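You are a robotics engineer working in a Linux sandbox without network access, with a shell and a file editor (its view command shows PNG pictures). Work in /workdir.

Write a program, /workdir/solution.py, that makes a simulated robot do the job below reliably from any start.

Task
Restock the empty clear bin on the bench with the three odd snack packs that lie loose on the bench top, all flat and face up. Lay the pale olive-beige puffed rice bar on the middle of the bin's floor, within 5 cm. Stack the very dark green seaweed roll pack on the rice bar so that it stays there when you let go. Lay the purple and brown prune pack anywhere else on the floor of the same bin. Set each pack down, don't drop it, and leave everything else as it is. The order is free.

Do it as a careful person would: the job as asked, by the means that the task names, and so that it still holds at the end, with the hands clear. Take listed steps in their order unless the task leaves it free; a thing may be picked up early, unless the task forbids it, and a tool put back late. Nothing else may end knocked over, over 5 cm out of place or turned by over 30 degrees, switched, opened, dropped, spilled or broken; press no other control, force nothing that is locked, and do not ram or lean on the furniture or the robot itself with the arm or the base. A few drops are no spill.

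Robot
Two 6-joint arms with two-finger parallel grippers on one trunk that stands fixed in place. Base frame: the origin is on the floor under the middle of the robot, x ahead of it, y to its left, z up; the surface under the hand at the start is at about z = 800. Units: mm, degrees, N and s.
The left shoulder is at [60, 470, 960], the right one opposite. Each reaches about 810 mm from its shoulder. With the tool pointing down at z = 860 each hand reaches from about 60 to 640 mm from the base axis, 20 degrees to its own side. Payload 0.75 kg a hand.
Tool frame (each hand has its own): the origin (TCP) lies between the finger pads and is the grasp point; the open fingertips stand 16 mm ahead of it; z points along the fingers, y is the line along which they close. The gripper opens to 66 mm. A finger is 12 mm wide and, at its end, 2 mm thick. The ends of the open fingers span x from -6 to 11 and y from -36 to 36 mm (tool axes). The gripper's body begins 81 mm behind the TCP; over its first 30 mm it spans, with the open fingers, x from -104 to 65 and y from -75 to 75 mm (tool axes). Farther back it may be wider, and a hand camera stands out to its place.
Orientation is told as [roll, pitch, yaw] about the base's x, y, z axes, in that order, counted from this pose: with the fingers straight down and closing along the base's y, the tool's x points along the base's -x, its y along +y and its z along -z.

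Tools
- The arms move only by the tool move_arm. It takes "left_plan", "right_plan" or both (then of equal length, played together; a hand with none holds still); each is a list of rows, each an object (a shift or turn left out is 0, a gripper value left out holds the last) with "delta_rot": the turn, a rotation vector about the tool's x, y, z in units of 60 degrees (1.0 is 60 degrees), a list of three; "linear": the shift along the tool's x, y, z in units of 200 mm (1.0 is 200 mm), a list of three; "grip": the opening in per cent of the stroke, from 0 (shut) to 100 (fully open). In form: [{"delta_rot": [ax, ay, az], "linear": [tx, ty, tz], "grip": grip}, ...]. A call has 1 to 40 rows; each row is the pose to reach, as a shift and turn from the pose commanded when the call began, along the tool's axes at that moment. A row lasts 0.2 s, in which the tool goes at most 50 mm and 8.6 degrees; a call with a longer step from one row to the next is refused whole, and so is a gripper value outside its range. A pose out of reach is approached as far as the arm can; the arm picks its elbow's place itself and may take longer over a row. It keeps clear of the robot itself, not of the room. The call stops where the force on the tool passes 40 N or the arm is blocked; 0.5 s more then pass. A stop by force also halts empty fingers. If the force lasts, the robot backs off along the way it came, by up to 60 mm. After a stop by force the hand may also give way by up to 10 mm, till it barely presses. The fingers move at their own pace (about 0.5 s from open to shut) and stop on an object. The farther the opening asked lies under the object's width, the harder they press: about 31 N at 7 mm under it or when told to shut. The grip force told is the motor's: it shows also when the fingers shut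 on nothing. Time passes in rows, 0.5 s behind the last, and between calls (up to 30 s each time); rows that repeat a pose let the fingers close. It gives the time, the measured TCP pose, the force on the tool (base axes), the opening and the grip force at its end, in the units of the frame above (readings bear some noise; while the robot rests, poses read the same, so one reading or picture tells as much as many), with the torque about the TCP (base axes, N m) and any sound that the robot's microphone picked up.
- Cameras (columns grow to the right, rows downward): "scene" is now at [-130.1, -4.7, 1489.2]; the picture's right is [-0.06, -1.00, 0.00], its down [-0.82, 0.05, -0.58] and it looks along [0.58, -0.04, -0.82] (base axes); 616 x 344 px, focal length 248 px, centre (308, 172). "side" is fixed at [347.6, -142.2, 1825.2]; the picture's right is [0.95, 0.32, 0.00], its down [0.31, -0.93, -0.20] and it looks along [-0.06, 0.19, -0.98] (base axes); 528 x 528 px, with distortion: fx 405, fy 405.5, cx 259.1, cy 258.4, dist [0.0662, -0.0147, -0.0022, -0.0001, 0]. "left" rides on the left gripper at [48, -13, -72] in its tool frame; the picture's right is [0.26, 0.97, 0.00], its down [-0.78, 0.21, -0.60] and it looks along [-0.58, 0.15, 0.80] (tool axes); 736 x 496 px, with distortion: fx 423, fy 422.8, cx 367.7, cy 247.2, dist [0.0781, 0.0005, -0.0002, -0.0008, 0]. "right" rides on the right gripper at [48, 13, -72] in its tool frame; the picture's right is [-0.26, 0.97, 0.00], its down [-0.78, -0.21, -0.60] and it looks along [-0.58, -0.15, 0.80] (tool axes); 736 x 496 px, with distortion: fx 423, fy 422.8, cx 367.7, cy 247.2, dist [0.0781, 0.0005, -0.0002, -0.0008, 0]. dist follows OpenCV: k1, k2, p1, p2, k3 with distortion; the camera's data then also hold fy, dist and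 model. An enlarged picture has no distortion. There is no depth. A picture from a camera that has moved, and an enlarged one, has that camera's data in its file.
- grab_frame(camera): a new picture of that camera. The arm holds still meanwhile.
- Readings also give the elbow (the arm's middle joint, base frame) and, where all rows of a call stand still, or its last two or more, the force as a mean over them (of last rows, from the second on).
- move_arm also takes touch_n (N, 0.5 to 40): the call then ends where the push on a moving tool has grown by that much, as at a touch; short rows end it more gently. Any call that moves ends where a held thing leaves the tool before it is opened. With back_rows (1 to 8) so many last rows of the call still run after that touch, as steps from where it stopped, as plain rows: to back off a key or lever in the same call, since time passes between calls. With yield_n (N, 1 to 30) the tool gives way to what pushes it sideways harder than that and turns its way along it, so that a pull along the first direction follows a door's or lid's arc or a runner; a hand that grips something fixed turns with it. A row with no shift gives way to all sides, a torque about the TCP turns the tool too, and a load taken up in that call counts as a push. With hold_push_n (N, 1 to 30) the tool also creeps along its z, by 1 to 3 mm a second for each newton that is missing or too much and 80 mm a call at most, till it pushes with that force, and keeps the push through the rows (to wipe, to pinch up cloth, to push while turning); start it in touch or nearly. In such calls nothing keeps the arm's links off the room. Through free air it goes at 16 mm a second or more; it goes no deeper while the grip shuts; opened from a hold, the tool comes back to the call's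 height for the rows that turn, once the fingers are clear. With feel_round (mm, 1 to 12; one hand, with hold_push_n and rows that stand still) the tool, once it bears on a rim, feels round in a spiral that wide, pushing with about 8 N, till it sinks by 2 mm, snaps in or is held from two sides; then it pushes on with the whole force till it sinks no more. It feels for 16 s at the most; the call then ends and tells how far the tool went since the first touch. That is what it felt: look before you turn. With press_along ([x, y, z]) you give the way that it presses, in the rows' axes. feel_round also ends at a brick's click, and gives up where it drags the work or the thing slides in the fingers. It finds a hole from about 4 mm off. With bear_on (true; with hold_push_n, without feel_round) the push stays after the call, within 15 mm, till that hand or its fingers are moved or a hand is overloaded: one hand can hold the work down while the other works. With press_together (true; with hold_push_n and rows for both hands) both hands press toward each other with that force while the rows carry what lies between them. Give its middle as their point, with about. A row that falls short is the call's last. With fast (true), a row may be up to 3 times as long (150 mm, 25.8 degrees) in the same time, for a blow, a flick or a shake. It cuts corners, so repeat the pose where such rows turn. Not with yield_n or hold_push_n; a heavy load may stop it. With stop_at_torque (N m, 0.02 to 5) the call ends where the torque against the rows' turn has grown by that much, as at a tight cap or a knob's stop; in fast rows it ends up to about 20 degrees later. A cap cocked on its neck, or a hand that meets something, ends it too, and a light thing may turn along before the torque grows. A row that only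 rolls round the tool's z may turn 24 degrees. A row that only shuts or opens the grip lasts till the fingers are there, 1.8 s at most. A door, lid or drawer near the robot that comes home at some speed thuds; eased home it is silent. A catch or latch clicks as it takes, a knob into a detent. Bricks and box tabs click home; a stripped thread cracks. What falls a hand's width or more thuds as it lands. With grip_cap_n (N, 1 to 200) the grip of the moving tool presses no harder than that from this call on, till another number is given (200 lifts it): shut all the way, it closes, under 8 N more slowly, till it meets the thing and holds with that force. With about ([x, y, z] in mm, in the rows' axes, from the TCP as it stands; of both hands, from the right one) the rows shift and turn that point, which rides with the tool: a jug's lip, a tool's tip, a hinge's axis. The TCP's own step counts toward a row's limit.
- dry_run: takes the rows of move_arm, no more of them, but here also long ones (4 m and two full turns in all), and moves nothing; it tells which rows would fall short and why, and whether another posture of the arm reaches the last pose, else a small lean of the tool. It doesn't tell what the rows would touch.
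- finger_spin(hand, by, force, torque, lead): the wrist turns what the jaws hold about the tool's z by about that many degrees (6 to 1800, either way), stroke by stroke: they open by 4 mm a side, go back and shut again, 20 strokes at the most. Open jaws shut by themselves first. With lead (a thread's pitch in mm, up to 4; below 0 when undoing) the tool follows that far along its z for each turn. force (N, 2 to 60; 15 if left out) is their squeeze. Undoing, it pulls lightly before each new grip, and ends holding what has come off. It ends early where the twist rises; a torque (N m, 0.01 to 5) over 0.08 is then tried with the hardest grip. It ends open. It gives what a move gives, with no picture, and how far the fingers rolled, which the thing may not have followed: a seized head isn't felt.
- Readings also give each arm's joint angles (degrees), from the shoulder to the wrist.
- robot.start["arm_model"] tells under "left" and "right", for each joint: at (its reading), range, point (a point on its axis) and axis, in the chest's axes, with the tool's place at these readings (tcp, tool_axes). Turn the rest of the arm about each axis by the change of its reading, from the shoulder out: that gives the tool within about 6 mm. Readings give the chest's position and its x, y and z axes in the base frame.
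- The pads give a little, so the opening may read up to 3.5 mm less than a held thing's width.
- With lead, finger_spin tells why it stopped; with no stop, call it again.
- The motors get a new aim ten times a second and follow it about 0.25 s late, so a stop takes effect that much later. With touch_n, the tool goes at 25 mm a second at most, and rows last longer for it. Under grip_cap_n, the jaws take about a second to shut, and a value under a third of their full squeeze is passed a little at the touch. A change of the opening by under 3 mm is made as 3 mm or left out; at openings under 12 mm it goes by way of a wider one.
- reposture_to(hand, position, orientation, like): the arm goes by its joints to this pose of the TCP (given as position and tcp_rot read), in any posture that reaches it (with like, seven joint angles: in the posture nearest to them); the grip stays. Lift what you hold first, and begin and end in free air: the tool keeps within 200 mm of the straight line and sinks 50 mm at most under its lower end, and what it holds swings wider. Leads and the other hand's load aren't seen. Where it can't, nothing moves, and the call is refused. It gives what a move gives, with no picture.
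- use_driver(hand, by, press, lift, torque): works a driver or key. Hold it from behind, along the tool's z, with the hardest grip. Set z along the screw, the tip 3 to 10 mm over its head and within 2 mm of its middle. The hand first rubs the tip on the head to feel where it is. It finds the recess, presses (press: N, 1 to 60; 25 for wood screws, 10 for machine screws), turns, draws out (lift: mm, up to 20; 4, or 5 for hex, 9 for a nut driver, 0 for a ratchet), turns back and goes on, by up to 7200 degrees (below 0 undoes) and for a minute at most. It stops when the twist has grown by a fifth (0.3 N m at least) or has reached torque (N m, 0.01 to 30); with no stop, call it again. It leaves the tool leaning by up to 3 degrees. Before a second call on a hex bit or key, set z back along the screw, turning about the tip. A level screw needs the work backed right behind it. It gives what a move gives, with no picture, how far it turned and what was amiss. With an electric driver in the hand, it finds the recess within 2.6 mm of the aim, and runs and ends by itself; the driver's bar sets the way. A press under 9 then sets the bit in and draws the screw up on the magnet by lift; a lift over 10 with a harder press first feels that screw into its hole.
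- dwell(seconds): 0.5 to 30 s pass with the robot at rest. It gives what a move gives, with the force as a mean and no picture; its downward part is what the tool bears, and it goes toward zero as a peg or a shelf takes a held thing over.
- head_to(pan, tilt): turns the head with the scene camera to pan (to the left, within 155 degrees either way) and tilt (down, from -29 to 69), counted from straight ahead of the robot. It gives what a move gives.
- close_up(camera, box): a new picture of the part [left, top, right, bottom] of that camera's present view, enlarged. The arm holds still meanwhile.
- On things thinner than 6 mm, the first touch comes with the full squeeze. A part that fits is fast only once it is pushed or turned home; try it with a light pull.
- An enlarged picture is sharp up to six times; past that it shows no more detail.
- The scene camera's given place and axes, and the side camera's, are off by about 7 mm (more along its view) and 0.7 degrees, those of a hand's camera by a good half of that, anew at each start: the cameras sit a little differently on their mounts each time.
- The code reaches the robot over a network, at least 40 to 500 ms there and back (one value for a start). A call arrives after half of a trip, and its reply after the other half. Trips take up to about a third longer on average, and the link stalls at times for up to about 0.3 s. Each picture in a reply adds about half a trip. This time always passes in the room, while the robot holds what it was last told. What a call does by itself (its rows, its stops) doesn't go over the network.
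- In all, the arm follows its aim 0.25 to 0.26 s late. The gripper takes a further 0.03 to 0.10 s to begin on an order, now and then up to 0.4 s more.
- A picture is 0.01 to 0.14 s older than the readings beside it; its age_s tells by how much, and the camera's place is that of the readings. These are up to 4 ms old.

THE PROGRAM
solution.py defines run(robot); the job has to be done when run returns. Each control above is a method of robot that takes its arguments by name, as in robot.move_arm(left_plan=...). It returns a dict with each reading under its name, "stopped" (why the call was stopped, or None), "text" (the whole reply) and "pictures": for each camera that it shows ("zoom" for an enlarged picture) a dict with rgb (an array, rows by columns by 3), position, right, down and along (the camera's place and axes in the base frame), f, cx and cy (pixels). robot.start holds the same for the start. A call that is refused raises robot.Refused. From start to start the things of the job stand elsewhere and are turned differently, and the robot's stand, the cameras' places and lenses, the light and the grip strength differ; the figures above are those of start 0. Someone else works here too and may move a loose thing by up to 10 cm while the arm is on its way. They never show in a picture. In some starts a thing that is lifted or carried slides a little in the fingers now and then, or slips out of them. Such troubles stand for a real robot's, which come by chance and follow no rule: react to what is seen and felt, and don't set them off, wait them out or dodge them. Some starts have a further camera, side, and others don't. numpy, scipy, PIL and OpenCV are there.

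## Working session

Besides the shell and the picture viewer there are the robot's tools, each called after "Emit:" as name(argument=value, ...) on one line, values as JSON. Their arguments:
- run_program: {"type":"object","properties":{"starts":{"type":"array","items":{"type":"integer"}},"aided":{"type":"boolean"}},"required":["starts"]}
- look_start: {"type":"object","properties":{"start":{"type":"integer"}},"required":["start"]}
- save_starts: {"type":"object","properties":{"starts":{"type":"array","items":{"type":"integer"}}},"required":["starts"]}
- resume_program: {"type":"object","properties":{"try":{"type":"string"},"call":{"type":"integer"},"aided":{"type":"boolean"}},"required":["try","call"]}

Start 0 reads:
t: 0.0
left_position: [339.1, 102.6, 1012.3]
left_tcp_rot: [0.6, 0.4, -0.1]
left_ft_force: [0.7, 0.3, 0.4]
left_ft_torque: [0.02, 0.08, 0.0]
left_grip_width: 66.1
left_finger_force: 0.0
left_joint angles: [52.8, 21.2, 0.0, 70.0, 0.0, 89.6, 52.7]
left_elbow: [159.1, 339.1, 1218.1]
right_position: [308.4, -173.9, 1081.1]
right_tcp_rot: [-0.5, 0.3, 0.1]
right_ft_force: [-0.2, -1.3, 0.0]
right_ft_torque: [0.07, -0.06, -0.04]
right_grip_width: 66.1
right_finger_force: 0.1
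right_joint angles: [50.0, 5.9, 0.0, 78.7, 0.0, 96.0, 49.9]
right_elbow: [118.0, -401.0, 1252.0]
chest position: [0.1, 0.0, 960.0]
chest axes: [[1.0, -0.0002, 0.0], [0.0002, 1.0, 0.0], [0.0, 0.0, 1.0]]
head pan, tilt: [-3.5, 54.8]
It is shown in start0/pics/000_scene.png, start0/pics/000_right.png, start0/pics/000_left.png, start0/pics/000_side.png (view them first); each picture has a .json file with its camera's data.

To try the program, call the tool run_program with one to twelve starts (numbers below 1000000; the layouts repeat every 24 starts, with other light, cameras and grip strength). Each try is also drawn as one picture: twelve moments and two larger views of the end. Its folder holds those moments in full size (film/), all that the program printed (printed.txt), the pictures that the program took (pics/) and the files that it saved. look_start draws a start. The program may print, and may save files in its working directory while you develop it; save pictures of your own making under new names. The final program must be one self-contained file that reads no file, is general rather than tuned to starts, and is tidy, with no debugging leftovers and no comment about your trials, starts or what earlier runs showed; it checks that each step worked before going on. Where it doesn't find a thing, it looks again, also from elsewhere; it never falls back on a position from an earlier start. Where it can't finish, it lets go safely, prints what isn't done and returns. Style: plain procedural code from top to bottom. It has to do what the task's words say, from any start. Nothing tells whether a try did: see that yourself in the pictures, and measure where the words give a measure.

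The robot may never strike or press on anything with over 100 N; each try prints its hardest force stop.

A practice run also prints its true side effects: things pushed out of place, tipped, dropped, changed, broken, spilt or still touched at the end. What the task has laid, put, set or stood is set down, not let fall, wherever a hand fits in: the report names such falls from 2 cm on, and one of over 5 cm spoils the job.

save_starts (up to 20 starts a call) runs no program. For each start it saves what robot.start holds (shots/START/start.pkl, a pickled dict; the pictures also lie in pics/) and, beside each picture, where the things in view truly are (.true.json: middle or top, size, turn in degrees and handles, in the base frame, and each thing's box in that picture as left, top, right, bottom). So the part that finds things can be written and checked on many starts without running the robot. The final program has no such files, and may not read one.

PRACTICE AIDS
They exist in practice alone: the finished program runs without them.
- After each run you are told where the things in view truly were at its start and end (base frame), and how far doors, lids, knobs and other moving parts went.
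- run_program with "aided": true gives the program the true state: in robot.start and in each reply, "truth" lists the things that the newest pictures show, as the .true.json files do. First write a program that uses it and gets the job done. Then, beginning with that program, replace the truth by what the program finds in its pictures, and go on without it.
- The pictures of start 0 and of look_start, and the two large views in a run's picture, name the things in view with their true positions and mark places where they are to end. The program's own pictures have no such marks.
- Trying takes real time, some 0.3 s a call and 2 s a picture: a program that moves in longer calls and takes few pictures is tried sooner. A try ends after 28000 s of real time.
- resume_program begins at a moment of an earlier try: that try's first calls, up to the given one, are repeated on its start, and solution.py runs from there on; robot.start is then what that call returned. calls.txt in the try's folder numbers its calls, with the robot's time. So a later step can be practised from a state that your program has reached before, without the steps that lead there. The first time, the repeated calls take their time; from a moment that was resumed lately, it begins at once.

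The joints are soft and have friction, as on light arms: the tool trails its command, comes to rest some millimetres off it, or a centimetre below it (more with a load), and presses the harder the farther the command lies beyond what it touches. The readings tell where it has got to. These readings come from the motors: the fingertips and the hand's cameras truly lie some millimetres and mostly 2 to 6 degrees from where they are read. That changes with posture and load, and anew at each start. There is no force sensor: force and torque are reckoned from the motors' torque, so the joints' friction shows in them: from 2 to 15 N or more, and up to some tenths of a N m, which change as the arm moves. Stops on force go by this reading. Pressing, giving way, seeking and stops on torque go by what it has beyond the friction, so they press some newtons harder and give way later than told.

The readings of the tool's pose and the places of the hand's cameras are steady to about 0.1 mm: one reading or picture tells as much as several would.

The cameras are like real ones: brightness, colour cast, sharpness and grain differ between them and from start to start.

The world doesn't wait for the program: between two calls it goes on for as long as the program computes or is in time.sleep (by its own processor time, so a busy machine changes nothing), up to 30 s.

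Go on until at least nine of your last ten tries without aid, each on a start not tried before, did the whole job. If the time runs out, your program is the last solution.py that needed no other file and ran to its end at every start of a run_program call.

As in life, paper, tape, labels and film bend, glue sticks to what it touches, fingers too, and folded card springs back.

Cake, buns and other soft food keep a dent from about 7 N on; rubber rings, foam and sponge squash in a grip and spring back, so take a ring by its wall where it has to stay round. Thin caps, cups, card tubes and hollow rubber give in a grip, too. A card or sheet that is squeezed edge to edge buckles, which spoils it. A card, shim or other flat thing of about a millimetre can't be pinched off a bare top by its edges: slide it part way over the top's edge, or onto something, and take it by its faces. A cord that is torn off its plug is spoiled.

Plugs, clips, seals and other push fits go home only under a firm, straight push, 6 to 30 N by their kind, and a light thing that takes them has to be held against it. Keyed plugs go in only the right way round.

```bash
cd /workdir; ls -laR . | head -50; cat start0/pics/*.json; nproc; python3 -c "import cv2, scipy, numpy; print(cv2.__version__, scipy.__version__, numpy.__version__)"
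```

```text
.:
total 16
drwxr-xr-x  4 agent agent 4096 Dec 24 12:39 .
drwxr-xr-x 22 root  root  4096 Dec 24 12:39 ..
drwxr-xr-x  2 agent agent 4096 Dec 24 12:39 pics
drwxr-xr-x  3 agent agent 4096 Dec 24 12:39 start0

./pics:
total 8
drwxr-xr-x 2 agent agent 4096 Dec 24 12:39 .
drwxr-xr-x 4 agent agent 4096 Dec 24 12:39 ..

./start0:
total 12
drwxr-xr-x 3 agent agent 4096 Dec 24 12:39 .
drwxr-xr-x 4 agent agent 4096 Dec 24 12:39 ..
drwxr-xr-x 2 agent agent 4096 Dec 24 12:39 pics

./start0/pics:
total 1628
drwxr-xr-x 2 agent agent   4096 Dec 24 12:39 .
drwxr-xr-x 3 agent agent   4096 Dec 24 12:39 ..
-rw-r--r-- 1 agent agent    273 Jan  1  1970 000_left.json
-rw-r--r-- 1 agent agent 471130 Jan  1  1970 000_left.png
-rw-r--r-- 1 agent agent    277 Jan  1  1970 000_right.json
-rw-r--r-- 1 agent agent 447309 Jan  1  1970 000_right.png
-rw-r--r-- 1 agent agent    197 Jan  1  1970 000_scene.json
-rw-r--r-- 1 agent agent 315713 Jan  1  1970 000_scene.png
-rw-r--r-- 1 agent agent    276 Jan  1  1970 000_side.json
-rw-r--r-- 1 agent agent 395934 Jan  1  1970 000_side.png
{"position": [291.3, 88.4, 1085.4], "right": [-0.2553, 0.9668, 0.011], "down": [0.7804, 0.1992, 0.5927], "along": [0.5709, 0.1599, -0.8054], "f": 423.0, "cx": 367.7, "cy": 247.2, "fy": 422.8, "dist": [0.0781, 0.0005, -0.0002, -0.0008, 0], "model": "radial", "age_s": 0.027}{"position": [260.3, -161.5, 1153.0], "right": [0.2545, 0.967, -0.0109], "down": [0.7793, -0.1984, 0.5944], "along": [0.5726, -0.1597, -0.8041], "f": 423.0, "cx": 367.7, "cy": 247.2, "fy": 422.8, "dist": [0.0781, 0.0005, -0.0002, -0.0008, 0], "model": "radial", "age_s": 0.024}{"position": [-130.1, -4.7, 1489.2], "right": [-0.0616, -0.9981, 0.0], "down": [-0.8157, 0.0504, -0.5763], "along": [0.5752, -0.0355, -0.8173], "f": 248.5, "cx": 308.0, "cy":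 172.0, "age_s": 0.024}{"position": [347.6, -142.2, 1825.2], "right": [0.9474, 0.3201, 0.0], "down": [0.3138, -0.9285, -0.1987], "along": [-0.0636, 0.1882, -0.9801], "f": 405.0, "cx": 259.1, "cy": 258.4, "fy": 405.5, "dist": [0.0662, -0.0147, -0.0022, -0.0001, 0], "model": "radial", "age_s": 0.018}2
4.12.0 1.16.1 2.3.5
```

View /workdir/start0/pics/000_scene.png

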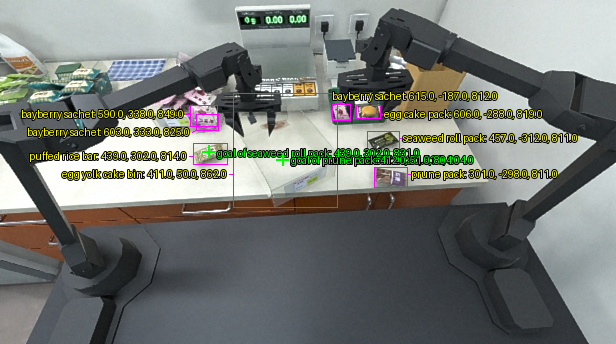

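View /workdir/start0/pics/000_right.png

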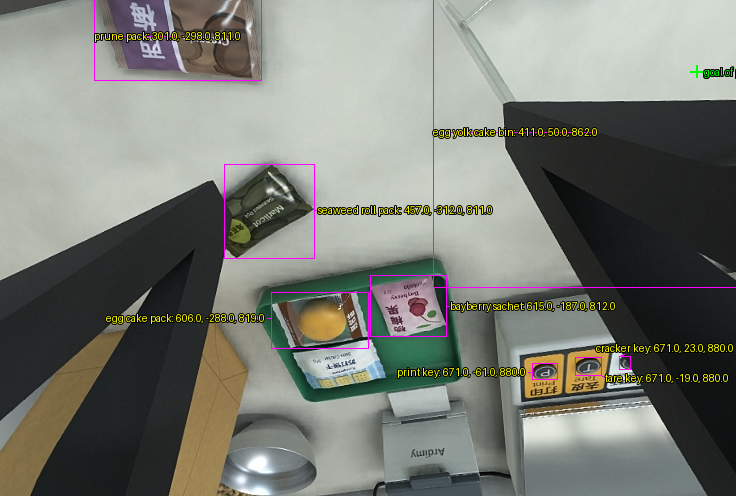

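View /workdir/start0/pics/000_left.png

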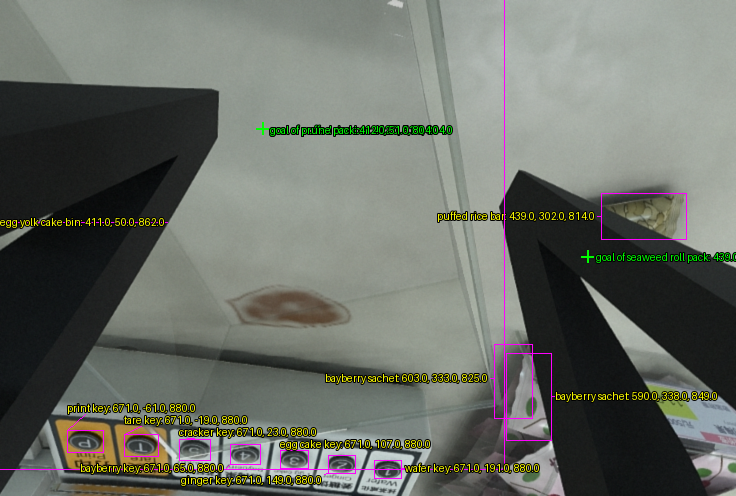

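View /workdir/start0/pics/000_side.png

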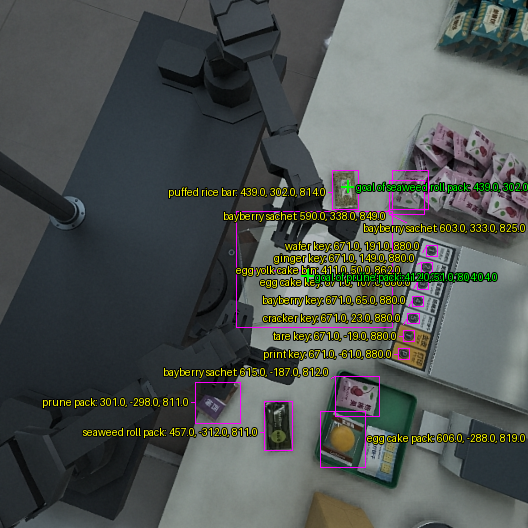

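Emit:
save_starts(starts=[0,1,2,3,4,5,6,7,8,9,10,11,12,13,14,15,16,17,18,19])

```text
shots/0: start.pkl, pics/000_scene.true.json, pics/000_right.true.json, pics/000_left.true.json, pics/000_side.true.json
shots/1: start.pkl, pics/000_scene.true.json, pics/000_right.true.json, pics/000_left.true.json, pics/000_side.true.json
shots/2: start.pkl, pics/000_scene.true.json, pics/000_right.true.json, pics/000_left.true.json, pics/000_side.true.json
shots/3: start.pkl, pics/000_scene.true.json, pics/000_right.true.json, pics/000_left.true.json, pics/000_side.true.json
shots/4: start.pkl, pics/000_scene.true.json, pics/000_right.true.json, pics/000_left.true.json, pics/000_side.true.json
shots/5: start.pkl, pics/000_scene.true.json, pics/000_right.true.json, pics/000_left.true.json, pics/000_side.true.json
shots/6: start.pkl, pics/000_scene.true.json, pics/000_right.true.json, pics/000_left.true.json, pics/000_side.true.json
shots/7: start.pkl, pics/000_scene.true.json, pics/000_right.true.json, pics/000_left.true.json, pics/000_side.true.json
shots/8: start.pkl, pics/000_scene.true.json, pics/000_right.true.json, pics/000_left.true.json, pics/000_side.true.json
shots/9: start.pkl, pics/000_scene.true.json, pics/000_right.true.json, pics/000_left.true.json, pics/000_side.true.json
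shots/10: start.pkl, pics/000_scene.true.json, pics/000_right.true.json, pics/000_left.true.json, pics/000_side.true.json
shots/11: start.pkl, pics/000_scene.true.json, pics/000_right.true.json, pics/000_left.true.json, pics/000_side.true.json
shots/12: start.pkl, pics/000_scene.true.json, pics/000_right.true.json, pics/000_left.true.json, pics/000_side.true.json
shots/13: start.pkl, pics/000_scene.true.json, pics/000_right.true.json, pics/000_left.true.json, pics/000_side.true.json
shots/14: start.pkl, pics/000_scene.true.json, pics/000_right.true.json, pics/000_left.true.json, pics/000_side.true.json
shots/15: start.pkl, pics/000_scene.true.json, pics/000_right.true.json, pics/000_left.true.json, pics/000_side.true.json
shots/16: start.pkl, pics/000_scene.true.json, pics/000_right.true.json, pics/000_left.true.json, pics/000_side.true.json
shots/17: start.pkl, pics/000_scene.true.json, pics/000_right.true.json, pics/000_left.true.json, pics/000_side.true.json
shots/18: start.pkl, pics/000_scene.true.json, pics/000_right.true.json, pics/000_left.true.json, pics/000_side.true.json
shots/19: start.pkl, pics/000_scene.true.json, pics/000_right.true.json, pics/000_left.true.json, pics/000_side.true.json
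```

Emit:
save_starts(starts=[20,21,22,23,24,25,26,27,28,29,30,31,32,33,34,35,36,37,38,39])

```text
shots/20: start.pkl, pics/000_scene.true.json, pics/000_right.true.json, pics/000_left.true.json, pics/000_side.true.json
shots/21: start.pkl, pics/000_scene.true.json, pics/000_right.true.json, pics/000_left.true.json, pics/000_side.true.json
shots/22: start.pkl, pics/000_scene.true.json, pics/000_right.true.json, pics/000_left.true.json, pics/000_side.true.json
shots/23: start.pkl, pics/000_scene.true.json, pics/000_right.true.json, pics/000_left.true.json, pics/000_side.true.json
shots/24: start.pkl, pics/000_scene.true.json, pics/000_right.true.json, pics/000_left.true.json, pics/000_side.true.json
shots/25: start.pkl, pics/000_scene.true.json, pics/000_right.true.json, pics/000_left.true.json, pics/000_side.true.json
shots/26: start.pkl, pics/000_scene.true.json, pics/000_right.true.json, pics/000_left.true.json, pics/000_side.true.json
shots/27: start.pkl, pics/000_scene.true.json, pics/000_right.true.json, pics/000_left.true.json, pics/000_side.true.json
shots/28: start.pkl, pics/000_scene.true.json, pics/000_right.true.json, pics/000_left.true.json, pics/000_side.true.json
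shots/29: start.pkl, pics/000_scene.true.json, pics/000_right.true.json, pics/000_left.true.json, pics/000_side.true.json
shots/30: start.pkl, pics/000_scene.true.json, pics/000_right.true.json, pics/000_left.true.json, pics/000_side.true.json
shots/31: start.pkl, pics/000_scene.true.json, pics/000_right.true.json, pics/000_left.true.json, pics/000_side.true.json
shots/32: start.pkl, pics/000_scene.true.json, pics/000_right.true.json, pics/000_left.true.json, pics/000_side.true.json
shots/33: start.pkl, pics/000_scene.true.json, pics/000_right.true.json, pics/000_left.true.json, pics/000_side.true.json
shots/34: start.pkl, pics/000_scene.true.json, pics/000_right.true.json, pics/000_left.true.json, pics/000_side.true.json
shots/35: start.pkl, pics/000_scene.true.json, pics/000_right.true.json, pics/000_left.true.json, pics/000_side.true.json
shots/36: start.pkl, pics/000_scene.true.json, pics/000_right.true.json, pics/000_left.true.json, pics/000_side.true.json
shots/37: start.pkl, pics/000_scene.true.json, pics/000_right.true.json, pics/000_left.true.json, pics/000_side.true.json
shots/38: start.pkl, pics/000_scene.true.json, pics/000_right.true.json, pics/000_left.true.json, pics/000_side.true.json
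shots/39: start.pkl, pics/000_scene.true.json, pics/000_right.true.json, pics/000_left.true.json, pics/000_side.true.json
```

```bash
cd /workdir; ls shots/0 shots/0/pics; cat shots/0/pics/000_scene.true.json; echo; python3 -c "
import pickle
d=pickle.load(open('shots/0/start.pkl','rb'))
for k,v in d.items():
    if k=='pictures':
        for c,p in v.items(): print(c,{a:(b if a!='rgb' else b.shape) for a,b in p.items()})
    else: print(k,repr(v))
"; free -g; pip list 2>/dev/null
```

```text
shots/0:
pics
start.pkl

shots/0/pics:
000_left.json
000_left.png
000_left.true.json
000_right.json
000_right.png
000_right.true.json
000_scene.json
000_scene.png
000_scene.true.json
000_side.json
000_side.png
000_side.true.json
{"time_s": 0.0, "things": [{"name": "puffed rice bar", "centre": [439.0, 302.0, 814.0], "size": [104.0, 58.0, 28.0], "yaw": -67.0, "tilt": 0, "foot_top_z": [800.0, 828.0], "box": [193, 143, 227, 164]}, {"name": "egg yolk cake bin", "top": [412.0, 51.0, 804.0], "size": [212.0, 312.0], "yaw": -63.0}, {"name": "seaweed roll pack", "centre": [457.0, -312.0, 811.0], "size": [104.0, 58.0, 22.0], "yaw": -68.0, "tilt": 0, "foot_top_z": [800.0, 822.0], "box": [367, 131, 399, 151]}, {"name": "prune pack", "centre": [301.0, -298.0, 811.0], "size": [104.0, 56.0, 22.0], "yaw": -107.0, "tilt": 0, "foot_top_z": [800.0, 822.0], "box": [374, 167, 407, 187]}, {"name": "egg yolk cake bin", "centre": [411.0, 50.0, 862.0], "size": [220.0, 323.0, 125.0], "yaw": -63.0, "tilt": 0, "foot_top_z": [800.0, 925.0], "box": [233, 93, 337, 207]}, {"name": "egg cake key", "centre": [671.0, 107.0, 880.0], "handles": [[671.0, 107.0, 881.0]], "moves": "slides", "axis": [0.0, 0.0, -1.0], "now": -0.0, "shut_open": [0.0, 2.0]}, {"name": "bayberry key", "centre": [671.0, 65.0, 880.0], "handles":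 [[671.0, 65.0, 881.0]], "moves": "slides", "axis": [0.0, 0.0, -1.0], "now": -0.0, "shut_open": [0.0, 2.0]}, {"name": "ginger key", "centre": [671.0, 149.0, 880.0], "handles": [[671.0, 149.0, 881.0]], "moves": "slides", "axis": [0.0, 0.0, -1.0], "now": -0.0, "shut_open": [0.0, 2.0]}, {"name": "cracker key", "centre": [671.0, 23.0, 880.0], "handles": [[671.0, 23.0, 881.0]], "moves": "slides", "axis": [0.0, 0.0, -1.0], "now": -0.0, "shut_open": [0.0, 2.0]}, {"name": "wafer key", "centre": [671.0, 191.0, 880.0], "handles": [[671.0, 191.0, 881.0]], "moves": "slides", "axis": [0.0, 0.0, -1.0], "now": -0.0, "shut_open": [0.0, 2.0]}, {"name": "tare key", "centre": [671.0, -19.0, 880.0], "handles": [[671.0, -19.0, 881.0]], "moves": "slides", "axis": [0.0, 0.0, -1.0], "now": -0.0, "shut_open": [0.0, 2.0]}, {"name": "bayberry sachet", "centre": [590.0, 338.0, 849.0], "size": [68.0, 92.0, 16.0], "yaw": 173.0, "tilt": 40, "foot_top_z": [811.0, 887.0], "box": [190, 105, 217, 126]}, {"name": "print key", "centre": [671.0, -61.0, 880.0], "handles": [[671.0, -61.0, 881.0]], "moves": "slides", "axis": [0.0, 0.0, -1.0], "now": -0.0, "shut_open": [0.0, 2.0]}, {"name": "bayberry sachet", "centre": [603.0, 333.0, 825.0], "size": [68.0, 92.0, 16.0], "yaw": -91.0, "tilt": 21, "foot_top_z": [797.0, 852.0], "box": [196, 114, 218, 130]}, {"name": "bayberry sachet", "centre": [615.0, -187.0, 812.0], "size": [68.0, 92.0, 16.0], "yaw": -86.0, "tilt": 0, "foot_top_z": [804.0, 820.0], "box": [332, 104, 350, 120]}, {"name": "egg cake pack", "centre": [606.0, -288.0, 819.0], "size": [96.0, 74.0, 30.0], "yaw": -93.0, "tilt": 0, "foot_top_z": [804.0, 834.0], "box": [356, 105, 380, 118]}]}
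stopped None
text 't: 0.0\nleft_position: [339.1, 102.6, 1012.3]\nleft_tcp_rot: [0.6, 0.4, -0.1]\nleft_ft_force: [0.7, 0.3, 0.4]\nleft_ft_torque: [0.02, 0.08, 0.0]\nleft_grip_width: 66.1\nleft_finger_force: 0.0\nleft_joint angles: [52.8, 21.2, 0.0, 70.0, 0.0, 89.6, 52.7]\nleft_elbow: [159.1, 339.1, 1218.1]\nright_position: [308.4, -173.9, 1081.1]\nright_tcp_rot: [-0.5, 0.3, 0.1]\nright_ft_force: [-0.2, -1.3, 0.0]\nright_ft_torque: [0.07, -0.06, -0.04]\nright_grip_width: 66.1\nright_finger_force: 0.1\nright_joint angles: [50.0, 5.9, 0.0, 78.7, 0.0, 96.0, 49.9]\nright_elbow: [118.0, -401.0, 1252.0]\nchest position: [0.1, 0.0, 960.0]\nchest axes: [[1.0, -0.0002, 0.0], [0.0002, 1.0, 0.0], [0.0, 0.0, 1.0]]\nhead pan, tilt: [-3.5, 54.8]'
t 0.0
left_position [339.1, 102.6, 1012.3]
left_tcp_rot [0.6, 0.4, -0.1]
left_ft_force [0.7, 0.3, 0.4]
left_ft_torque [0.02, 0.08, 0.0]
left_grip_width 66.1
left_finger_force 0.0
left_joint angles [52.8, 21.2, 0.0, 70.0, 0.0, 89.6, 52.7]
left_elbow [159.1, 339.1, 1218.1]
right_position [308.4, -173.9, 1081.1]
right_tcp_rot [-0.5, 0.3, 0.1]
right_ft_force [-0.2, -1.3, 0.0]
right_ft_torque [0.07, -0.06, -0.04]
right_grip_width 66.1
right_finger_force 0.1
right_joint angles [50.0, 5.9, 0.0, 78.7, 0.0, 96.0, 49.9]
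right_elbow [118.0, -401.0, 1252.0]
chest position [0.1, 0.0, 960.0]
chest axes [[1.0, -0.0002, 0.0], [0.0002, 1.0, 0.0], [0.0, 0.0, 1.0]]
head pan, tilt [-3.5, 54.8]
scene {'position': array([-130.1,   -4.7, 1489.2]), 'right': array([-0.0616, -0.9981,  0.    ]), 'down': array([-0.8157,  0.0504, -0.5763]), 'along': array([ 0.5752, -0.0355, -0.8173]), 'f': 248.5, 'cx': 308.0, 'cy': 172.0, 'age_s': 0.024, 'rgb': (344, 616, 3)}
right {'position': array([ 260.3, -161.5, 1153. ]), 'right': array([ 0.2545,  0.967 , -0.0109]), 'down': array([ 0.7793, -0.1984,  0.5944]), 'along': array([ 0.5726, -0.1597, -0.8041]), 'f': 423.0, 'cx': 367.7, 'cy': 247.2, 'fy': 422.8, 'dist': array([ 0.0781,  0.0005, -0.0002, -0.0008,  0.    ]), 'model': 'radial', 'age_s': 0.024, 'rgb': (496, 736, 3)}
left {'position': array([ 291.3,   88.4, 1085.4]), 'right': array([-0.2553,  0.9668,  0.011 ]), 'down': array([0.7804, 0.1992, 0.5927]), 'along': array([ 0.5709,  0.1599, -0.8054]), 'f': 423.0, 'cx': 367.7, 'cy': 247.2, 'fy': 422.8, 'dist': array([ 0.0781,  0.0005, -0.0002, -0.0008,  0.    ]), 'model': 'radial', 'age_s': 0.027, 'rgb': (496, 736, 3)}
side {'position': array([ 347.6, -142.2, 1825.2]), 'right': array([0.9474, 0.3201, 0.    ]), 'down': array([ 0.3138, -0.9285, -0.1987]), 'along': array([-0.0636,  0.1882, -0.9801]), 'f': 405.0, 'cx': 259.1, 'cy': 258.4, 'fy': 405.5, 'dist': array([ 0.0662, -0.0147, -0.0022, -0.0001,  0.    ]), 'model': 'radial', 'age_s': 0.018, 'rgb': (528, 528, 3)}
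arm_model {'left': {'at': [52.77, 21.2, 0.0, 69.96, -0.01, 89.64, 52.68], 'range': [[-175.0, 175.0], [-104.0, 70.0], [0.0, 0.0], [2.0, 178.0], [-175.0, 175.0], [-105.0, 126.0], [-175.0, 175.0]], 'point': [[60.0, 470.0, -48.0], [60.0, 470.0, 0.0], [60.0, 470.0, 0.0], [159.2, 339.4, 258.2], [280.2, 180.2, 254.1], [340.7, 100.6, 252.0], [339.8, 101.8, 147.3]], 'axis': [[0.0, 0.0, -1.0], [0.7962, 0.605, 0.0], [0.0, 0.0, 0.0], [0.7962, 0.605, 0.0], [-0.6049, 0.796, 0.0203], [0.7962, 0.605, 0.0001], [0.0084, -0.0113, 0.9999]], 'slides': [False, False, False, False, False, False, False], 'tcp': [339.1, 102.8, 52.3], 'tool_axes': [[-1.0, 0.0008, 0.0076], [0.0008, 0.9999, 0.0113], [-0.0076, 0.0113, -0.9999]]}, 'right': {'at': [50.03, 5.87, 0.0, 78.71, -0.03, 96.01, 49.92], 'range': [[-175.0, 175.0], [-104.0, 70.0], [0.0, 0.0], [2.0, 178.0], [-175.0, 175.0], [-105.0, 126.0], [-175.0, 175.0]], 'point': [[60.0, -470.0, -48.1], [60.0, -470.0, 0.0], [60.0, -470.0, 0.0], [117.8, -401.1, 292.3], [245.6, -248.5, 311.2], [309.6, -172.2, 320.7], [308.9, -173.1, 215.9]], 'axis': [[0.0, 0.0, 1.0], [-0.7664, 0.6423, 0.0], [0.0, 0.0, 0.0], [-0.7664, 0.6423, 0.0], [0.6395, 0.763, 0.0945], [-0.7664, 0.6424, -0.0005], [-0.0062, -0.0082, -0.9999]], 'slides': [False, False, False, False, False, False, False], 'tcp': [308.4, -173.8, 121.0], 'tool_axes': [[-1.0, -0.0011, 0.0054], [-0.0011, 1.0, -0.0082], [-0.0054, -0.0082, -1.0]]}}
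               total        used        free      shared  buff/cache   available
Mem:               3           0           3           0           0           3
Swap:              0           0           0
```

```bash
cd /workdir; cat > tab.py <<'E'
import json,glob,pickle,sys
for s in range(40):
    th={}
    for f in glob.glob(f'shots/{s}/pics/*.true.json'):
        for t in json.load(open(f))['things']:
            if t['name'] in('puffed rice bar','seaweed roll pack','prune pack') or ('bin' in t['name'] and 'centre' in t):
                th[t['name']]=t
    d=pickle.load(open(f'shots/{s}/start.pkl','rb'))
    print(s, d['left_position'],d['right_position'],d['head pan, tilt'],list(d['pictures']), d['chest position'])
    for k in sorted(th): t=th[k]; print('    ',k,t['centre'],t['size'],t['yaw'])
E
python3 tab.py
```

```text
0 [339.1, 102.6, 1012.3] [308.4, -173.9, 1081.1] [-3.5, 54.8] ['scene', 'right', 'left', 'side'] [0.1, 0.0, 960.0]
     egg yolk cake bin [411.0, 50.0, 862.0] [220.0, 323.0, 125.0] -63.0
     prune pack [301.0, -298.0, 811.0] [104.0, 56.0, 22.0] -107.0
     puffed rice bar [439.0, 302.0, 814.0] [104.0, 58.0, 28.0] -67.0
     seaweed roll pack [457.0, -312.0, 811.0] [104.0, 58.0, 22.0] -68.0
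1 [283.7, 59.5, 1050.0] [312.1, -279.2, 1103.0] [-0.9, 45.0] ['scene', 'right', 'left', 'side'] [-0.0, 0.1, 960.0]
     egg yolk cake bin [398.0, -50.0, 862.0] [220.0, 323.0, 125.0] -90.0
     prune pack [255.0, -363.0, 811.0] [104.0, 56.0, 22.0] 95.0
     puffed rice bar [409.0, 247.0, 814.0] [104.0, 58.0, 28.0] -100.0
     seaweed roll pack [436.0, -281.0, 811.0] [104.0, 58.0, 22.0] 109.0
2 [388.6, 154.0, 978.0] [268.8, -108.5, 1084.1] [3.6, 52.7] ['scene', 'right', 'left', 'side'] [-0.1, 0.0, 960.0]
     egg yolk cake bin [449.0, 50.0, 862.0] [220.0, 323.0, 125.0] -90.0
     prune pack [311.0, -171.0, 811.0] [104.0, 56.0, 22.0] -54.0
     puffed rice bar [524.0, 249.0, 814.0] [104.0, 58.0, 28.0] -77.0
     seaweed roll pack [492.0, -226.0, 811.0] [104.0, 58.0, 22.0] 73.0
3 [346.3, 75.8, 1022.6] [324.3, -142.2, 1060.7] [-14.6, 56.8] ['scene', 'right', 'left', 'side'] [-0.1, 0.1, 960.0]
     egg yolk cake bin [360.0, 62.0, 862.0] [220.0, 323.0, 125.0] 91.0
     prune pack [303.0, -233.0, 811.0] [104.0, 56.0, 22.0] -84.0
     puffed rice bar [312.0, 306.0, 814.0] [104.0, 58.0, 28.0] -128.0
     seaweed roll pack [402.0, -272.0, 811.0] [104.0, 58.0, 22.0] -68.0
4 [353.9, 4.0, 975.7] [331.7, -255.4, 1052.7] [-23.8, 61.7] ['scene', 'right', 'left', 'side'] [-0.1, -0.1, 959.9]
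     egg yolk cake bin [368.0, 0.0, 862.0] [220.0, 323.0, 125.0] -89.0
     prune pack [296.0, -310.0, 811.0] [104.0, 56.0, 22.0] -123.0
     puffed rice bar [265.0, 198.0, 814.0] [104.0, 58.0, 28.0] 122.0
     seaweed roll pack [426.0, -338.0, 811.0] [104.0, 58.0, 22.0] -133.0
5 [352.8, 32.5, 1016.8] [382.2, -387.0, 1034.2] [7.2, 49.0] ['scene', 'right', 'left', 'side'] [0.0, -0.1, 960.2]
     egg yolk cake bin [373.0, -57.0, 862.0] [220.0, 323.0, 125.0] -93.0
     prune pack [269.0, -281.0, 811.0] [104.0, 56.0, 22.0] 33.0
     puffed rice bar [356.0, 261.0, 814.0] [104.0, 58.0, 28.0] 56.0
     seaweed roll pack [380.0, -345.0, 811.0] [104.0, 58.0, 22.0] -97.0
6 [271.9, 101.5, 1076.5] [392.6, -275.8, 1025.8] [5.7, 44.7] ['scene', 'right', 'left', 'side'] [-0.2, 0.1, 959.9]
     egg yolk cake bin [398.0, 0.0, 862.0] [220.0, 323.0, 125.0] -90.0
     prune pack [287.0, -216.0, 811.0] [104.0, 56.0, 22.0] 25.0
     puffed rice bar [450.0, 198.0, 814.0] [104.0, 58.0, 28.0] -13.0
     seaweed roll pack [424.0, -208.0, 811.0] [104.0, 58.0, 22.0] -71.0
7 [326.2, 138.6, 1013.8] [264.1, -119.9, 1083.0] [20.0, 51.7] ['scene', 'right', 'left', 'side'] [0.3, -0.1, 960.0]
     egg yolk cake bin [412.0, 115.0, 862.0] [220.0, 323.0, 125.0] -77.0
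     prune pack [373.0, -266.0, 811.0] [104.0, 56.0, 22.0] 14.0
     puffed rice bar [317.0, 325.0, 814.0] [104.0, 58.0, 28.0] -27.0
     seaweed roll pack [362.0, -144.0, 811.0] [104.0, 58.0, 22.0] 129.0
8 [341.4, 92.1, 978.1] [400.5, -271.2, 1030.9] [16.2, 53.7] ['scene', 'right', 'left', 'side'] [0.2, -0.0, 960.0]
     egg yolk cake bin [398.0, 0.0, 862.0] [220.0, 323.0, 125.0] -90.0
     prune pack [326.0, -314.0, 811.0] [104.0, 56.0, 22.0] -177.0
     puffed rice bar [333.0, 173.0, 814.0] [104.0, 58.0, 28.0] 165.0
     seaweed roll pack [310.0, -184.0, 811.0] [104.0, 58.0, 22.0] -65.0
9 [343.8, 82.0, 978.4] [308.2, -174.9, 1100.8] [7.6, 60.3] ['scene', 'right', 'left', 'side'] [0.1, 0.0, 959.9]
     egg yolk cake bin [398.0, 0.0, 862.0] [220.0, 323.0, 125.0] -90.0
     prune pack [313.0, -185.0, 811.0] [104.0, 56.0, 22.0] 45.0
     puffed rice bar [329.0, 244.0, 814.0] [104.0, 58.0, 28.0] -89.0
     seaweed roll pack [376.0, -345.0, 811.0] [104.0, 58.0, 22.0] -62.0
10 [332.2, 124.0, 1038.6] [379.5, -174.2, 978.5] [13.5, 55.9] ['scene', 'right', 'left', 'side'] [-0.1, -0.1, 959.8]
     egg yolk cake bin [394.0, 79.0, 862.0] [220.0, 323.0, 125.0] 90.0
     prune pack [320.0, -281.0, 811.0] [104.0, 56.0, 22.0] -112.0
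     puffed rice bar [265.0, 318.0, 814.0] [104.0, 58.0, 28.0] 162.0
     seaweed roll pack [346.0, -141.0, 811.0] [104.0, 58.0, 22.0] -85.0
11 [353.9, 1.2, 976.2] [411.1, -326.5, 1055.7] [-16.2, 51.1] ['scene', 'right', 'left', 'side'] [0.0, 0.0, 960.3]
     egg yolk cake bin [398.0, -50.0, 862.0] [220.0, 323.0, 125.0] -90.0
     prune pack [279.0, -357.0, 811.0] [104.0, 56.0, 22.0] -177.0
     puffed rice bar [358.0, 243.0, 814.0] [104.0, 58.0, 28.0] -100.0
     seaweed roll pack [409.0, -308.0, 811.0] [104.0, 58.0, 22.0] -57.0
12 [352.0, 38.0, 1006.0] [359.8, -213.4, 1036.6] [0.5, 48.2] ['scene', 'right', 'left', 'side'] [-0.2, -0.2, 960.0]
     egg yolk cake bin [398.0, 0.0, 862.0] [220.0, 323.0, 125.0] -90.0
     prune pack [276.0, -318.0, 811.0] [104.0, 56.0, 22.0] -11.0
     puffed rice bar [321.0, 228.0, 814.0] [104.0, 58.0, 28.0] -105.0
     seaweed roll pack [433.0, -216.0, 811.0] [104.0, 58.0, 22.0] -41.0
13 [384.6, 165.0, 978.3] [331.7, -124.5, 1012.8] [-9.4, 59.3] ['scene', 'right', 'left', 'side'] [-0.1, 0.1, 959.8]
     egg yolk cake bin [420.0, 68.0, 862.0] [220.0, 323.0, 125.0] 85.0
     prune pack [348.0, -184.0, 811.0] [104.0, 56.0, 22.0] -136.0
     puffed rice bar [512.0, 241.0, 814.0] [104.0, 58.0, 28.0] 7.0
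     seaweed roll pack [480.0, -207.0, 811.0] [104.0, 58.0, 22.0] -73.0
14 [290.3, -3.1, 1034.4] [314.6, -275.9, 1093.7] [4.8, 53.4] ['scene', 'right', 'left', 'side'] [-0.1, -0.1, 959.9]
     egg yolk cake bin [409.0, -56.0, 862.0] [220.0, 323.0, 125.0] 92.0
     prune pack [352.0, -380.0, 811.0] [104.0, 56.0, 22.0] 53.0
     puffed rice bar [372.0, 195.0, 814.0] [104.0, 58.0, 28.0] -55.0
     seaweed roll pack [496.0, -334.0, 811.0] [104.0, 58.0, 22.0] -103.0
15 [346.3, 74.5, 978.3] [349.0, -231.3, 1052.4] [-4.4, 59.5] ['scene', 'right', 'left', 'side'] [0.0, -0.1, 959.8]
     egg yolk cake bin [398.0, 0.0, 862.0] [220.0, 323.0, 125.0] -90.0
     prune pack [280.0, -331.0, 811.0] [104.0, 56.0, 22.0] -159.0
     puffed rice bar [458.0, 184.0, 814.0] [104.0, 58.0, 28.0] 79.0
     seaweed roll pack [441.0, -241.0, 811.0] [104.0, 58.0, 22.0] 117.0
16 [347.8, 64.5, 977.8] [306.9, -177.2, 1097.7] [-4.7, 48.2] ['scene', 'right', 'left', 'side'] [0.2, 0.0, 960.0]
     egg yolk cake bin [398.0, 0.0, 862.0] [220.0, 323.0, 125.0] -90.0
     prune pack [327.0, -196.0, 811.0] [104.0, 56.0, 22.0] -87.0
     puffed rice bar [302.0, 325.0, 814.0] [104.0, 58.0, 28.0] 134.0
     seaweed roll pack [409.0, -311.0, 811.0] [104.0, 58.0, 22.0] -10.0
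17 [342.9, 89.6, 1029.4] [445.1, -290.9, 1015.6] [14.2, 54.3] ['scene', 'right', 'left', 'side'] [0.0, -0.1, 960.1]
     egg yolk cake bin [448.0, 50.0, 862.0] [220.0, 323.0, 125.0] -90.0
     prune pack [351.0, -246.0, 811.0] [104.0, 56.0, 22.0] 17.0
     puffed rice bar [386.0, 235.0, 814.0] [104.0, 58.0, 28.0] -59.0
     seaweed roll pack [464.0, -261.0, 811.0] [104.0, 58.0, 22.0] 99.0
18 [331.0, 126.5, 1045.7] [318.0, -155.7, 1055.8] [0.3, 54.1] ['scene', 'right', 'left', 'side'] [0.1, 0.0, 959.9]
     egg yolk cake bin [399.0, 50.0, 862.0] [220.0, 323.0, 125.0] -90.0
     prune pack [251.0, -138.0, 811.0] [104.0, 56.0, 22.0] -94.0
     puffed rice bar [333.0, 266.0, 814.0] [104.0, 58.0, 28.0] 50.0
     seaweed roll pack [391.0, -147.0, 811.0] [104.0, 58.0, 22.0] 141.0
19 [349.4, 58.4, 1027.1] [299.5, -189.3, 1108.3] [-7.1, 62.9] ['scene', 'right', 'left', 'side'] [0.0, 0.0, 960.0]
     egg yolk cake bin [376.0, 37.0, 862.0] [220.0, 323.0, 125.0] -109.0
     prune pack [258.0, -379.0, 811.0] [104.0, 56.0, 22.0] -108.0
     puffed rice bar [399.0, 268.0, 814.0] [104.0, 58.0, 28.0] 124.0
     seaweed roll pack [338.0, -264.0, 811.0] [104.0, 58.0, 22.0] -13.0
20 [347.0, 69.3, 977.8] [304.1, -182.3, 1095.9] [-9.7, 51.1] ['scene', 'right', 'left', 'side'] [0.1, 0.0, 960.2]
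     egg yolk cake bin [448.0, -50.0, 862.0] [220.0, 323.0, 125.0] -90.0
     prune pack [327.0, -220.0, 811.0] [104.0, 56.0, 22.0] -23.0
     puffed rice bar [316.0, 235.0, 814.0] [104.0, 58.0, 28.0] 82.0
     seaweed roll pack [464.0, -306.0, 811.0] [104.0, 58.0, 22.0] -46.0
21 [287.3, 39.4, 1047.4] [440.8, -373.1, 999.9] [-5.8, 50.6] ['scene', 'right', 'left', 'side'] [-0.1, -0.0, 960.2]
     egg yolk cake bin [388.0, -55.0, 862.0] [220.0, 323.0, 125.0] -90.0
     prune pack [301.0, -385.0, 811.0] [104.0, 56.0, 22.0] 95.0
     puffed rice bar [341.0, 271.0, 814.0] [104.0, 58.0, 28.0] 148.0
     seaweed roll pack [402.0, -325.0, 811.0] [104.0, 58.0, 22.0] -92.0
22 [353.8, 11.5, 975.9] [338.8, -245.6, 1064.3] [-14.4, 60.2] ['scene', 'right', 'left', 'side'] [0.1, 0.0, 960.0]
     egg yolk cake bin [398.0, 0.0, 862.0] [220.0, 323.0, 125.0] -90.0
     prune pack [267.0, -304.0, 811.0] [104.0, 56.0, 22.0] 41.0
     puffed rice bar [284.0, 210.0, 814.0] [104.0, 58.0, 28.0] -106.0
     seaweed roll pack [406.0, -304.0, 811.0] [104.0, 58.0, 22.0] 10.0
23 [315.4, 162.3, 1096.7] [333.1, -119.1, 1007.7] [-5.2, 64.2] ['scene', 'right', 'left', 'side'] [-0.0, -0.2, 960.2]
     egg yolk cake bin [393.0, 114.0, 862.0] [220.0, 323.0, 125.0] -93.0
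     prune pack [277.0, -291.0, 811.0] [104.0, 56.0, 22.0] 114.0
     puffed rice bar [293.0, 360.0, 814.0] [104.0, 58.0, 28.0] 70.0
     seaweed roll pack [432.0, -130.0, 811.0] [104.0, 58.0, 22.0] 37.0
24 [350.0, 52.9, 1005.2] [415.0, -225.7, 1011.6] [-1.5, 49.5] ['scene', 'right', 'left', 'side'] [-0.1, 0.0, 960.0]
     egg yolk cake bin [411.0, 50.0, 862.0] [220.0, 323.0, 125.0] -63.0
     prune pack [301.0, -298.0, 811.0] [104.0, 56.0, 22.0] -107.0
     puffed rice bar [439.0, 302.0, 814.0] [104.0, 58.0, 28.0] -67.0
     seaweed roll pack [457.0, -312.0, 811.0] [104.0, 58.0, 22.0] -68.0
25 [352.9, 26.6, 976.4] [352.7, -270.2, 1017.5] [-15.4, 49.8] ['scene', 'right', 'left', 'side'] [0.0, 0.1, 960.1]
     egg yolk cake bin [398.0, -50.0, 862.0] [220.0, 323.0, 125.0] -90.0
     prune pack [255.0, -363.0, 811.0] [104.0, 56.0, 22.0] 95.0
     puffed rice bar [409.0, 247.0, 814.0] [104.0, 58.0, 28.0] -100.0
     seaweed roll pack [436.0, -281.0, 811.0] [104.0, 58.0, 22.0] 109.0
26 [339.7, 100.0, 1016.7] [326.4, -136.8, 1052.5] [-15.1, 49.4] ['scene', 'right', 'left', 'side'] [0.0, -0.1, 960.1]
     egg yolk cake bin [449.0, 50.0, 862.0] [220.0, 323.0, 125.0] -90.0
     prune pack [311.0, -171.0, 811.0] [104.0, 56.0, 22.0] -54.0
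     puffed rice bar [524.0, 249.0, 814.0] [104.0, 58.0, 28.0] -77.0
     seaweed roll pack [492.0, -226.0, 811.0] [104.0, 58.0, 22.0] 73.0
27 [346.6, 74.1, 1027.7] [356.7, -217.7, 1029.2] [14.5, 52.8] ['scene', 'right', 'left', 'side'] [-0.1, -0.1, 959.8]
     egg yolk cake bin [360.0, 62.0, 862.0] [220.0, 323.0, 125.0] 91.0
     prune pack [303.0, -233.0, 811.0] [104.0, 56.0, 22.0] -84.0
     puffed rice bar [312.0, 306.0, 814.0] [104.0, 58.0, 28.0] -128.0
     seaweed roll pack [402.0, -272.0, 811.0] [104.0, 58.0, 22.0] -68.0
28 [286.4, 45.2, 1050.9] [424.6, -393.4, 1057.6] [-13.8, 49.2] ['scene', 'right', 'left', 'side'] [0.3, 0.1, 960.1]
     egg yolk cake bin [368.0, 0.0, 862.0] [220.0, 323.0, 125.0] -89.0
     prune pack [296.0, -310.0, 811.0] [104.0, 56.0, 22.0] -123.0
     puffed rice bar [265.0, 198.0, 814.0] [104.0, 58.0, 28.0] 122.0
     seaweed roll pack [426.0, -338.0, 811.0] [104.0, 58.0, 22.0] -133.0
29 [350.1, 54.0, 1023.9] [410.3, -350.1, 1061.8] [-13.9, 49.7] ['scene', 'right', 'left', 'side'] [-0.1, 0.1, 960.1]
     egg yolk cake bin [373.0, -57.0, 862.0] [220.0, 323.0, 125.0] -93.0
     prune pack [269.0, -281.0, 811.0] [104.0, 56.0, 22.0] 33.0
     puffed rice bar [356.0, 261.0, 814.0] [104.0, 58.0, 28.0] 56.0
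     seaweed roll pack [380.0, -345.0, 811.0] [104.0, 58.0, 22.0] -97.0
30 [347.8, 66.6, 1028.3] [312.9, -166.3, 1074.3] [12.8, 64.8] ['scene', 'right', 'left', 'side'] [0.1, 0.1, 960.2]
     egg yolk cake bin [398.0, 0.0, 862.0] [220.0, 323.0, 125.0] -90.0
     prune pack [287.0, -216.0, 811.0] [104.0, 56.0, 22.0] 25.0
     puffed rice bar [450.0, 198.0, 814.0] [104.0, 58.0, 28.0] -13.0
     seaweed roll pack [424.0, -208.0, 811.0] [104.0, 58.0, 22.0] -71.0
31 [273.2, 99.0, 1072.9] [326.0, -139.1, 1056.5] [-8.1, 51.3] ['scene', 'right', 'left', 'side'] [-0.1, 0.1, 959.9]
     egg yolk cake bin [412.0, 115.0, 862.0] [220.0, 323.0, 125.0] -77.0
     prune pack [373.0, -266.0, 811.0] [104.0, 56.0, 22.0] 14.0
     puffed rice bar [317.0, 325.0, 814.0] [104.0, 58.0, 28.0] -27.0
     seaweed roll pack [362.0, -144.0, 811.0] [104.0, 58.0, 22.0] 129.0
32 [349.5, 56.7, 1035.0] [358.1, -216.0, 1030.5] [11.6, 55.9] ['scene', 'right', 'left', 'side'] [-0.1, -0.1, 960.0]
     egg yolk cake bin [398.0, 0.0, 862.0] [220.0, 323.0, 125.0] -90.0
     prune pack [326.0, -314.0, 811.0] [104.0, 56.0, 22.0] -177.0
     puffed rice bar [333.0, 173.0, 814.0] [104.0, 58.0, 28.0] 165.0
     seaweed roll pack [310.0, -184.0, 811.0] [104.0, 58.0, 22.0] -65.0
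33 [348.1, 64.4, 1004.2] [369.4, -253.7, 1080.3] [2.7, 55.1] ['scene', 'right', 'left', 'side'] [-0.1, -0.0, 959.9]
     egg yolk cake bin [398.0, 0.0, 862.0] [220.0, 323.0, 125.0] -90.0
     prune pack [313.0, -185.0, 811.0] [104.0, 56.0, 22.0] 45.0
     puffed rice bar [329.0, 244.0, 814.0] [104.0, 58.0, 28.0] -89.0
     seaweed roll pack [376.0, -345.0, 811.0] [104.0, 58.0, 22.0] -62.0
34 [332.3, 122.7, 1027.7] [267.2, -112.3, 1073.2] [11.3, 46.0] ['scene', 'right', 'left', 'side'] [-0.0, -0.2, 960.0]
     egg yolk cake bin [393.0, 79.0, 862.0] [220.0, 323.0, 125.0] 91.0
     prune pack [320.0, -281.0, 811.0] [104.0, 56.0, 22.0] -112.0
     puffed rice bar [265.0, 318.0, 814.0] [104.0, 58.0, 28.0] 162.0
     seaweed roll pack [346.0, -141.0, 811.0] [104.0, 58.0, 22.0] -85.0
35 [352.2, 35.0, 977.3] [323.2, -345.0, 1103.1] [-15.6, 47.1] ['scene', 'right', 'left', 'side'] [-0.1, -0.2, 960.0]
     egg yolk cake bin [398.0, -50.0, 862.0] [220.0, 323.0, 125.0] -90.0
     prune pack [279.0, -357.0, 811.0] [104.0, 56.0, 22.0] -177.0
     puffed rice bar [358.0, 243.0, 814.0] [104.0, 58.0, 28.0] -100.0
     seaweed roll pack [409.0, -308.0, 811.0] [104.0, 58.0, 22.0] -57.0
36 [349.2, 56.8, 977.6] [345.5, -235.8, 1077.6] [-1.4, 48.0] ['scene', 'right', 'left', 'side'] [-0.0, -0.1, 960.1]
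     egg yolk cake bin [398.0, 0.0, 862.0] [220.0, 323.0, 125.0] -90.0
     prune pack [276.0, -318.0, 811.0] [104.0, 56.0, 22.0] -11.0
     puffed rice bar [321.0, 228.0, 814.0] [104.0, 58.0, 28.0] -105.0
     seaweed roll pack [433.0, -216.0, 811.0] [104.0, 58.0, 22.0] -41.0
37 [414.9, 769.4, 973.6] [361.5, -210.8, 1040.5] [13.7, 60.8] ['scene', 'right', 'left', 'side'] [0.0, 0.1, 960.0]
     egg yolk cake bin [421.0, 68.0, 862.0] [220.0, 323.0, 125.0] 85.0
     prune pack [348.0, -184.0, 811.0] [104.0, 56.0, 22.0] -136.0
     puffed rice bar [512.0, 241.0, 814.0] [104.0, 58.0, 28.0] 7.0
     seaweed roll pack [480.0, -207.0, 811.0] [104.0, 58.0, 22.0] -73.0
38 [353.9, 10.2, 975.9] [356.9, -330.6, 1017.4] [-15.4, 54.9] ['scene', 'right', 'left', 'side'] [-0.0, 0.0, 960.0]
     egg yolk cake bin [409.0, -56.0, 862.0] [220.0, 323.0, 125.0] 92.0
     prune pack [352.0, -380.0, 811.0] [104.0, 56.0, 22.0] 53.0
     puffed rice bar [372.0, 195.0, 814.0] [104.0, 58.0, 28.0] -55.0
     seaweed roll pack [496.0, -334.0, 811.0] [104.0, 58.0, 22.0] -103.0
39 [352.2, 34.6, 1003.0] [347.1, -233.7, 1071.3] [4.8, 62.3] ['scene', 'right', 'left', 'side'] [0.0, -0.1, 960.1]
     egg yolk cake bin [398.0, 0.0, 862.0] [220.0, 323.0, 125.0] -90.0
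     prune pack [280.0, -331.0, 811.0] [104.0, 56.0, 22.0] -159.0
     puffed rice bar [458.0, 184.0, 814.0] [104.0, 58.0, 28.0] 79.0
     seaweed roll pack [441.0, -241.0, 811.0] [104.0, 58.0, 22.0] 117.0
```

```bash
cd /workdir; mkdir -p my; cat > mont.py <<'E'
import sys,cv2,numpy as np
def mont(files,out,cols=3,scale=1.0,labels=None):
    ims=[cv2.imread(f) for f in files]
    ims=[cv2.resize(i,None,fx=scale,fy=scale,interpolation=cv2.INTER_AREA) for i in ims]
    h=max(i.shape[0] for i in ims);w=max(i.shape[1] for i in ims)
    rows=(len(ims)+cols-1)//cols
    M=np.zeros((rows*h,cols*w,3),np.uint8)
    for k,i in enumerate(ims):
        cv2.putText(i,labels[k] if labels else files[k][-24:],(3,12),0,0.4,(0,255,255),1)
        M[k//cols*h:k//cols*h+i.shape[0],k%cols*w:k%cols*w+i.shape[1]]=i
    cv2.imwrite(out,M)
if __name__=='__main__':
    mont(sys.argv[4:],sys.argv[1],int(sys.argv[2]),float(sys.argv[3]))
E
python3 mont.py my/a.png 3 1 $(for i in 0 1 2 3 4 5 6 7 8 9 10 11; do echo shots/$i/pics/000_scene.png; done)
python3 mont.py my/b.png 3 1 $(for i in 12 13 14 15 16 17 18 19 20 21 22 23; do echo shots/$i/pics/000_scene.png; done)
```

```text
(no output)
```

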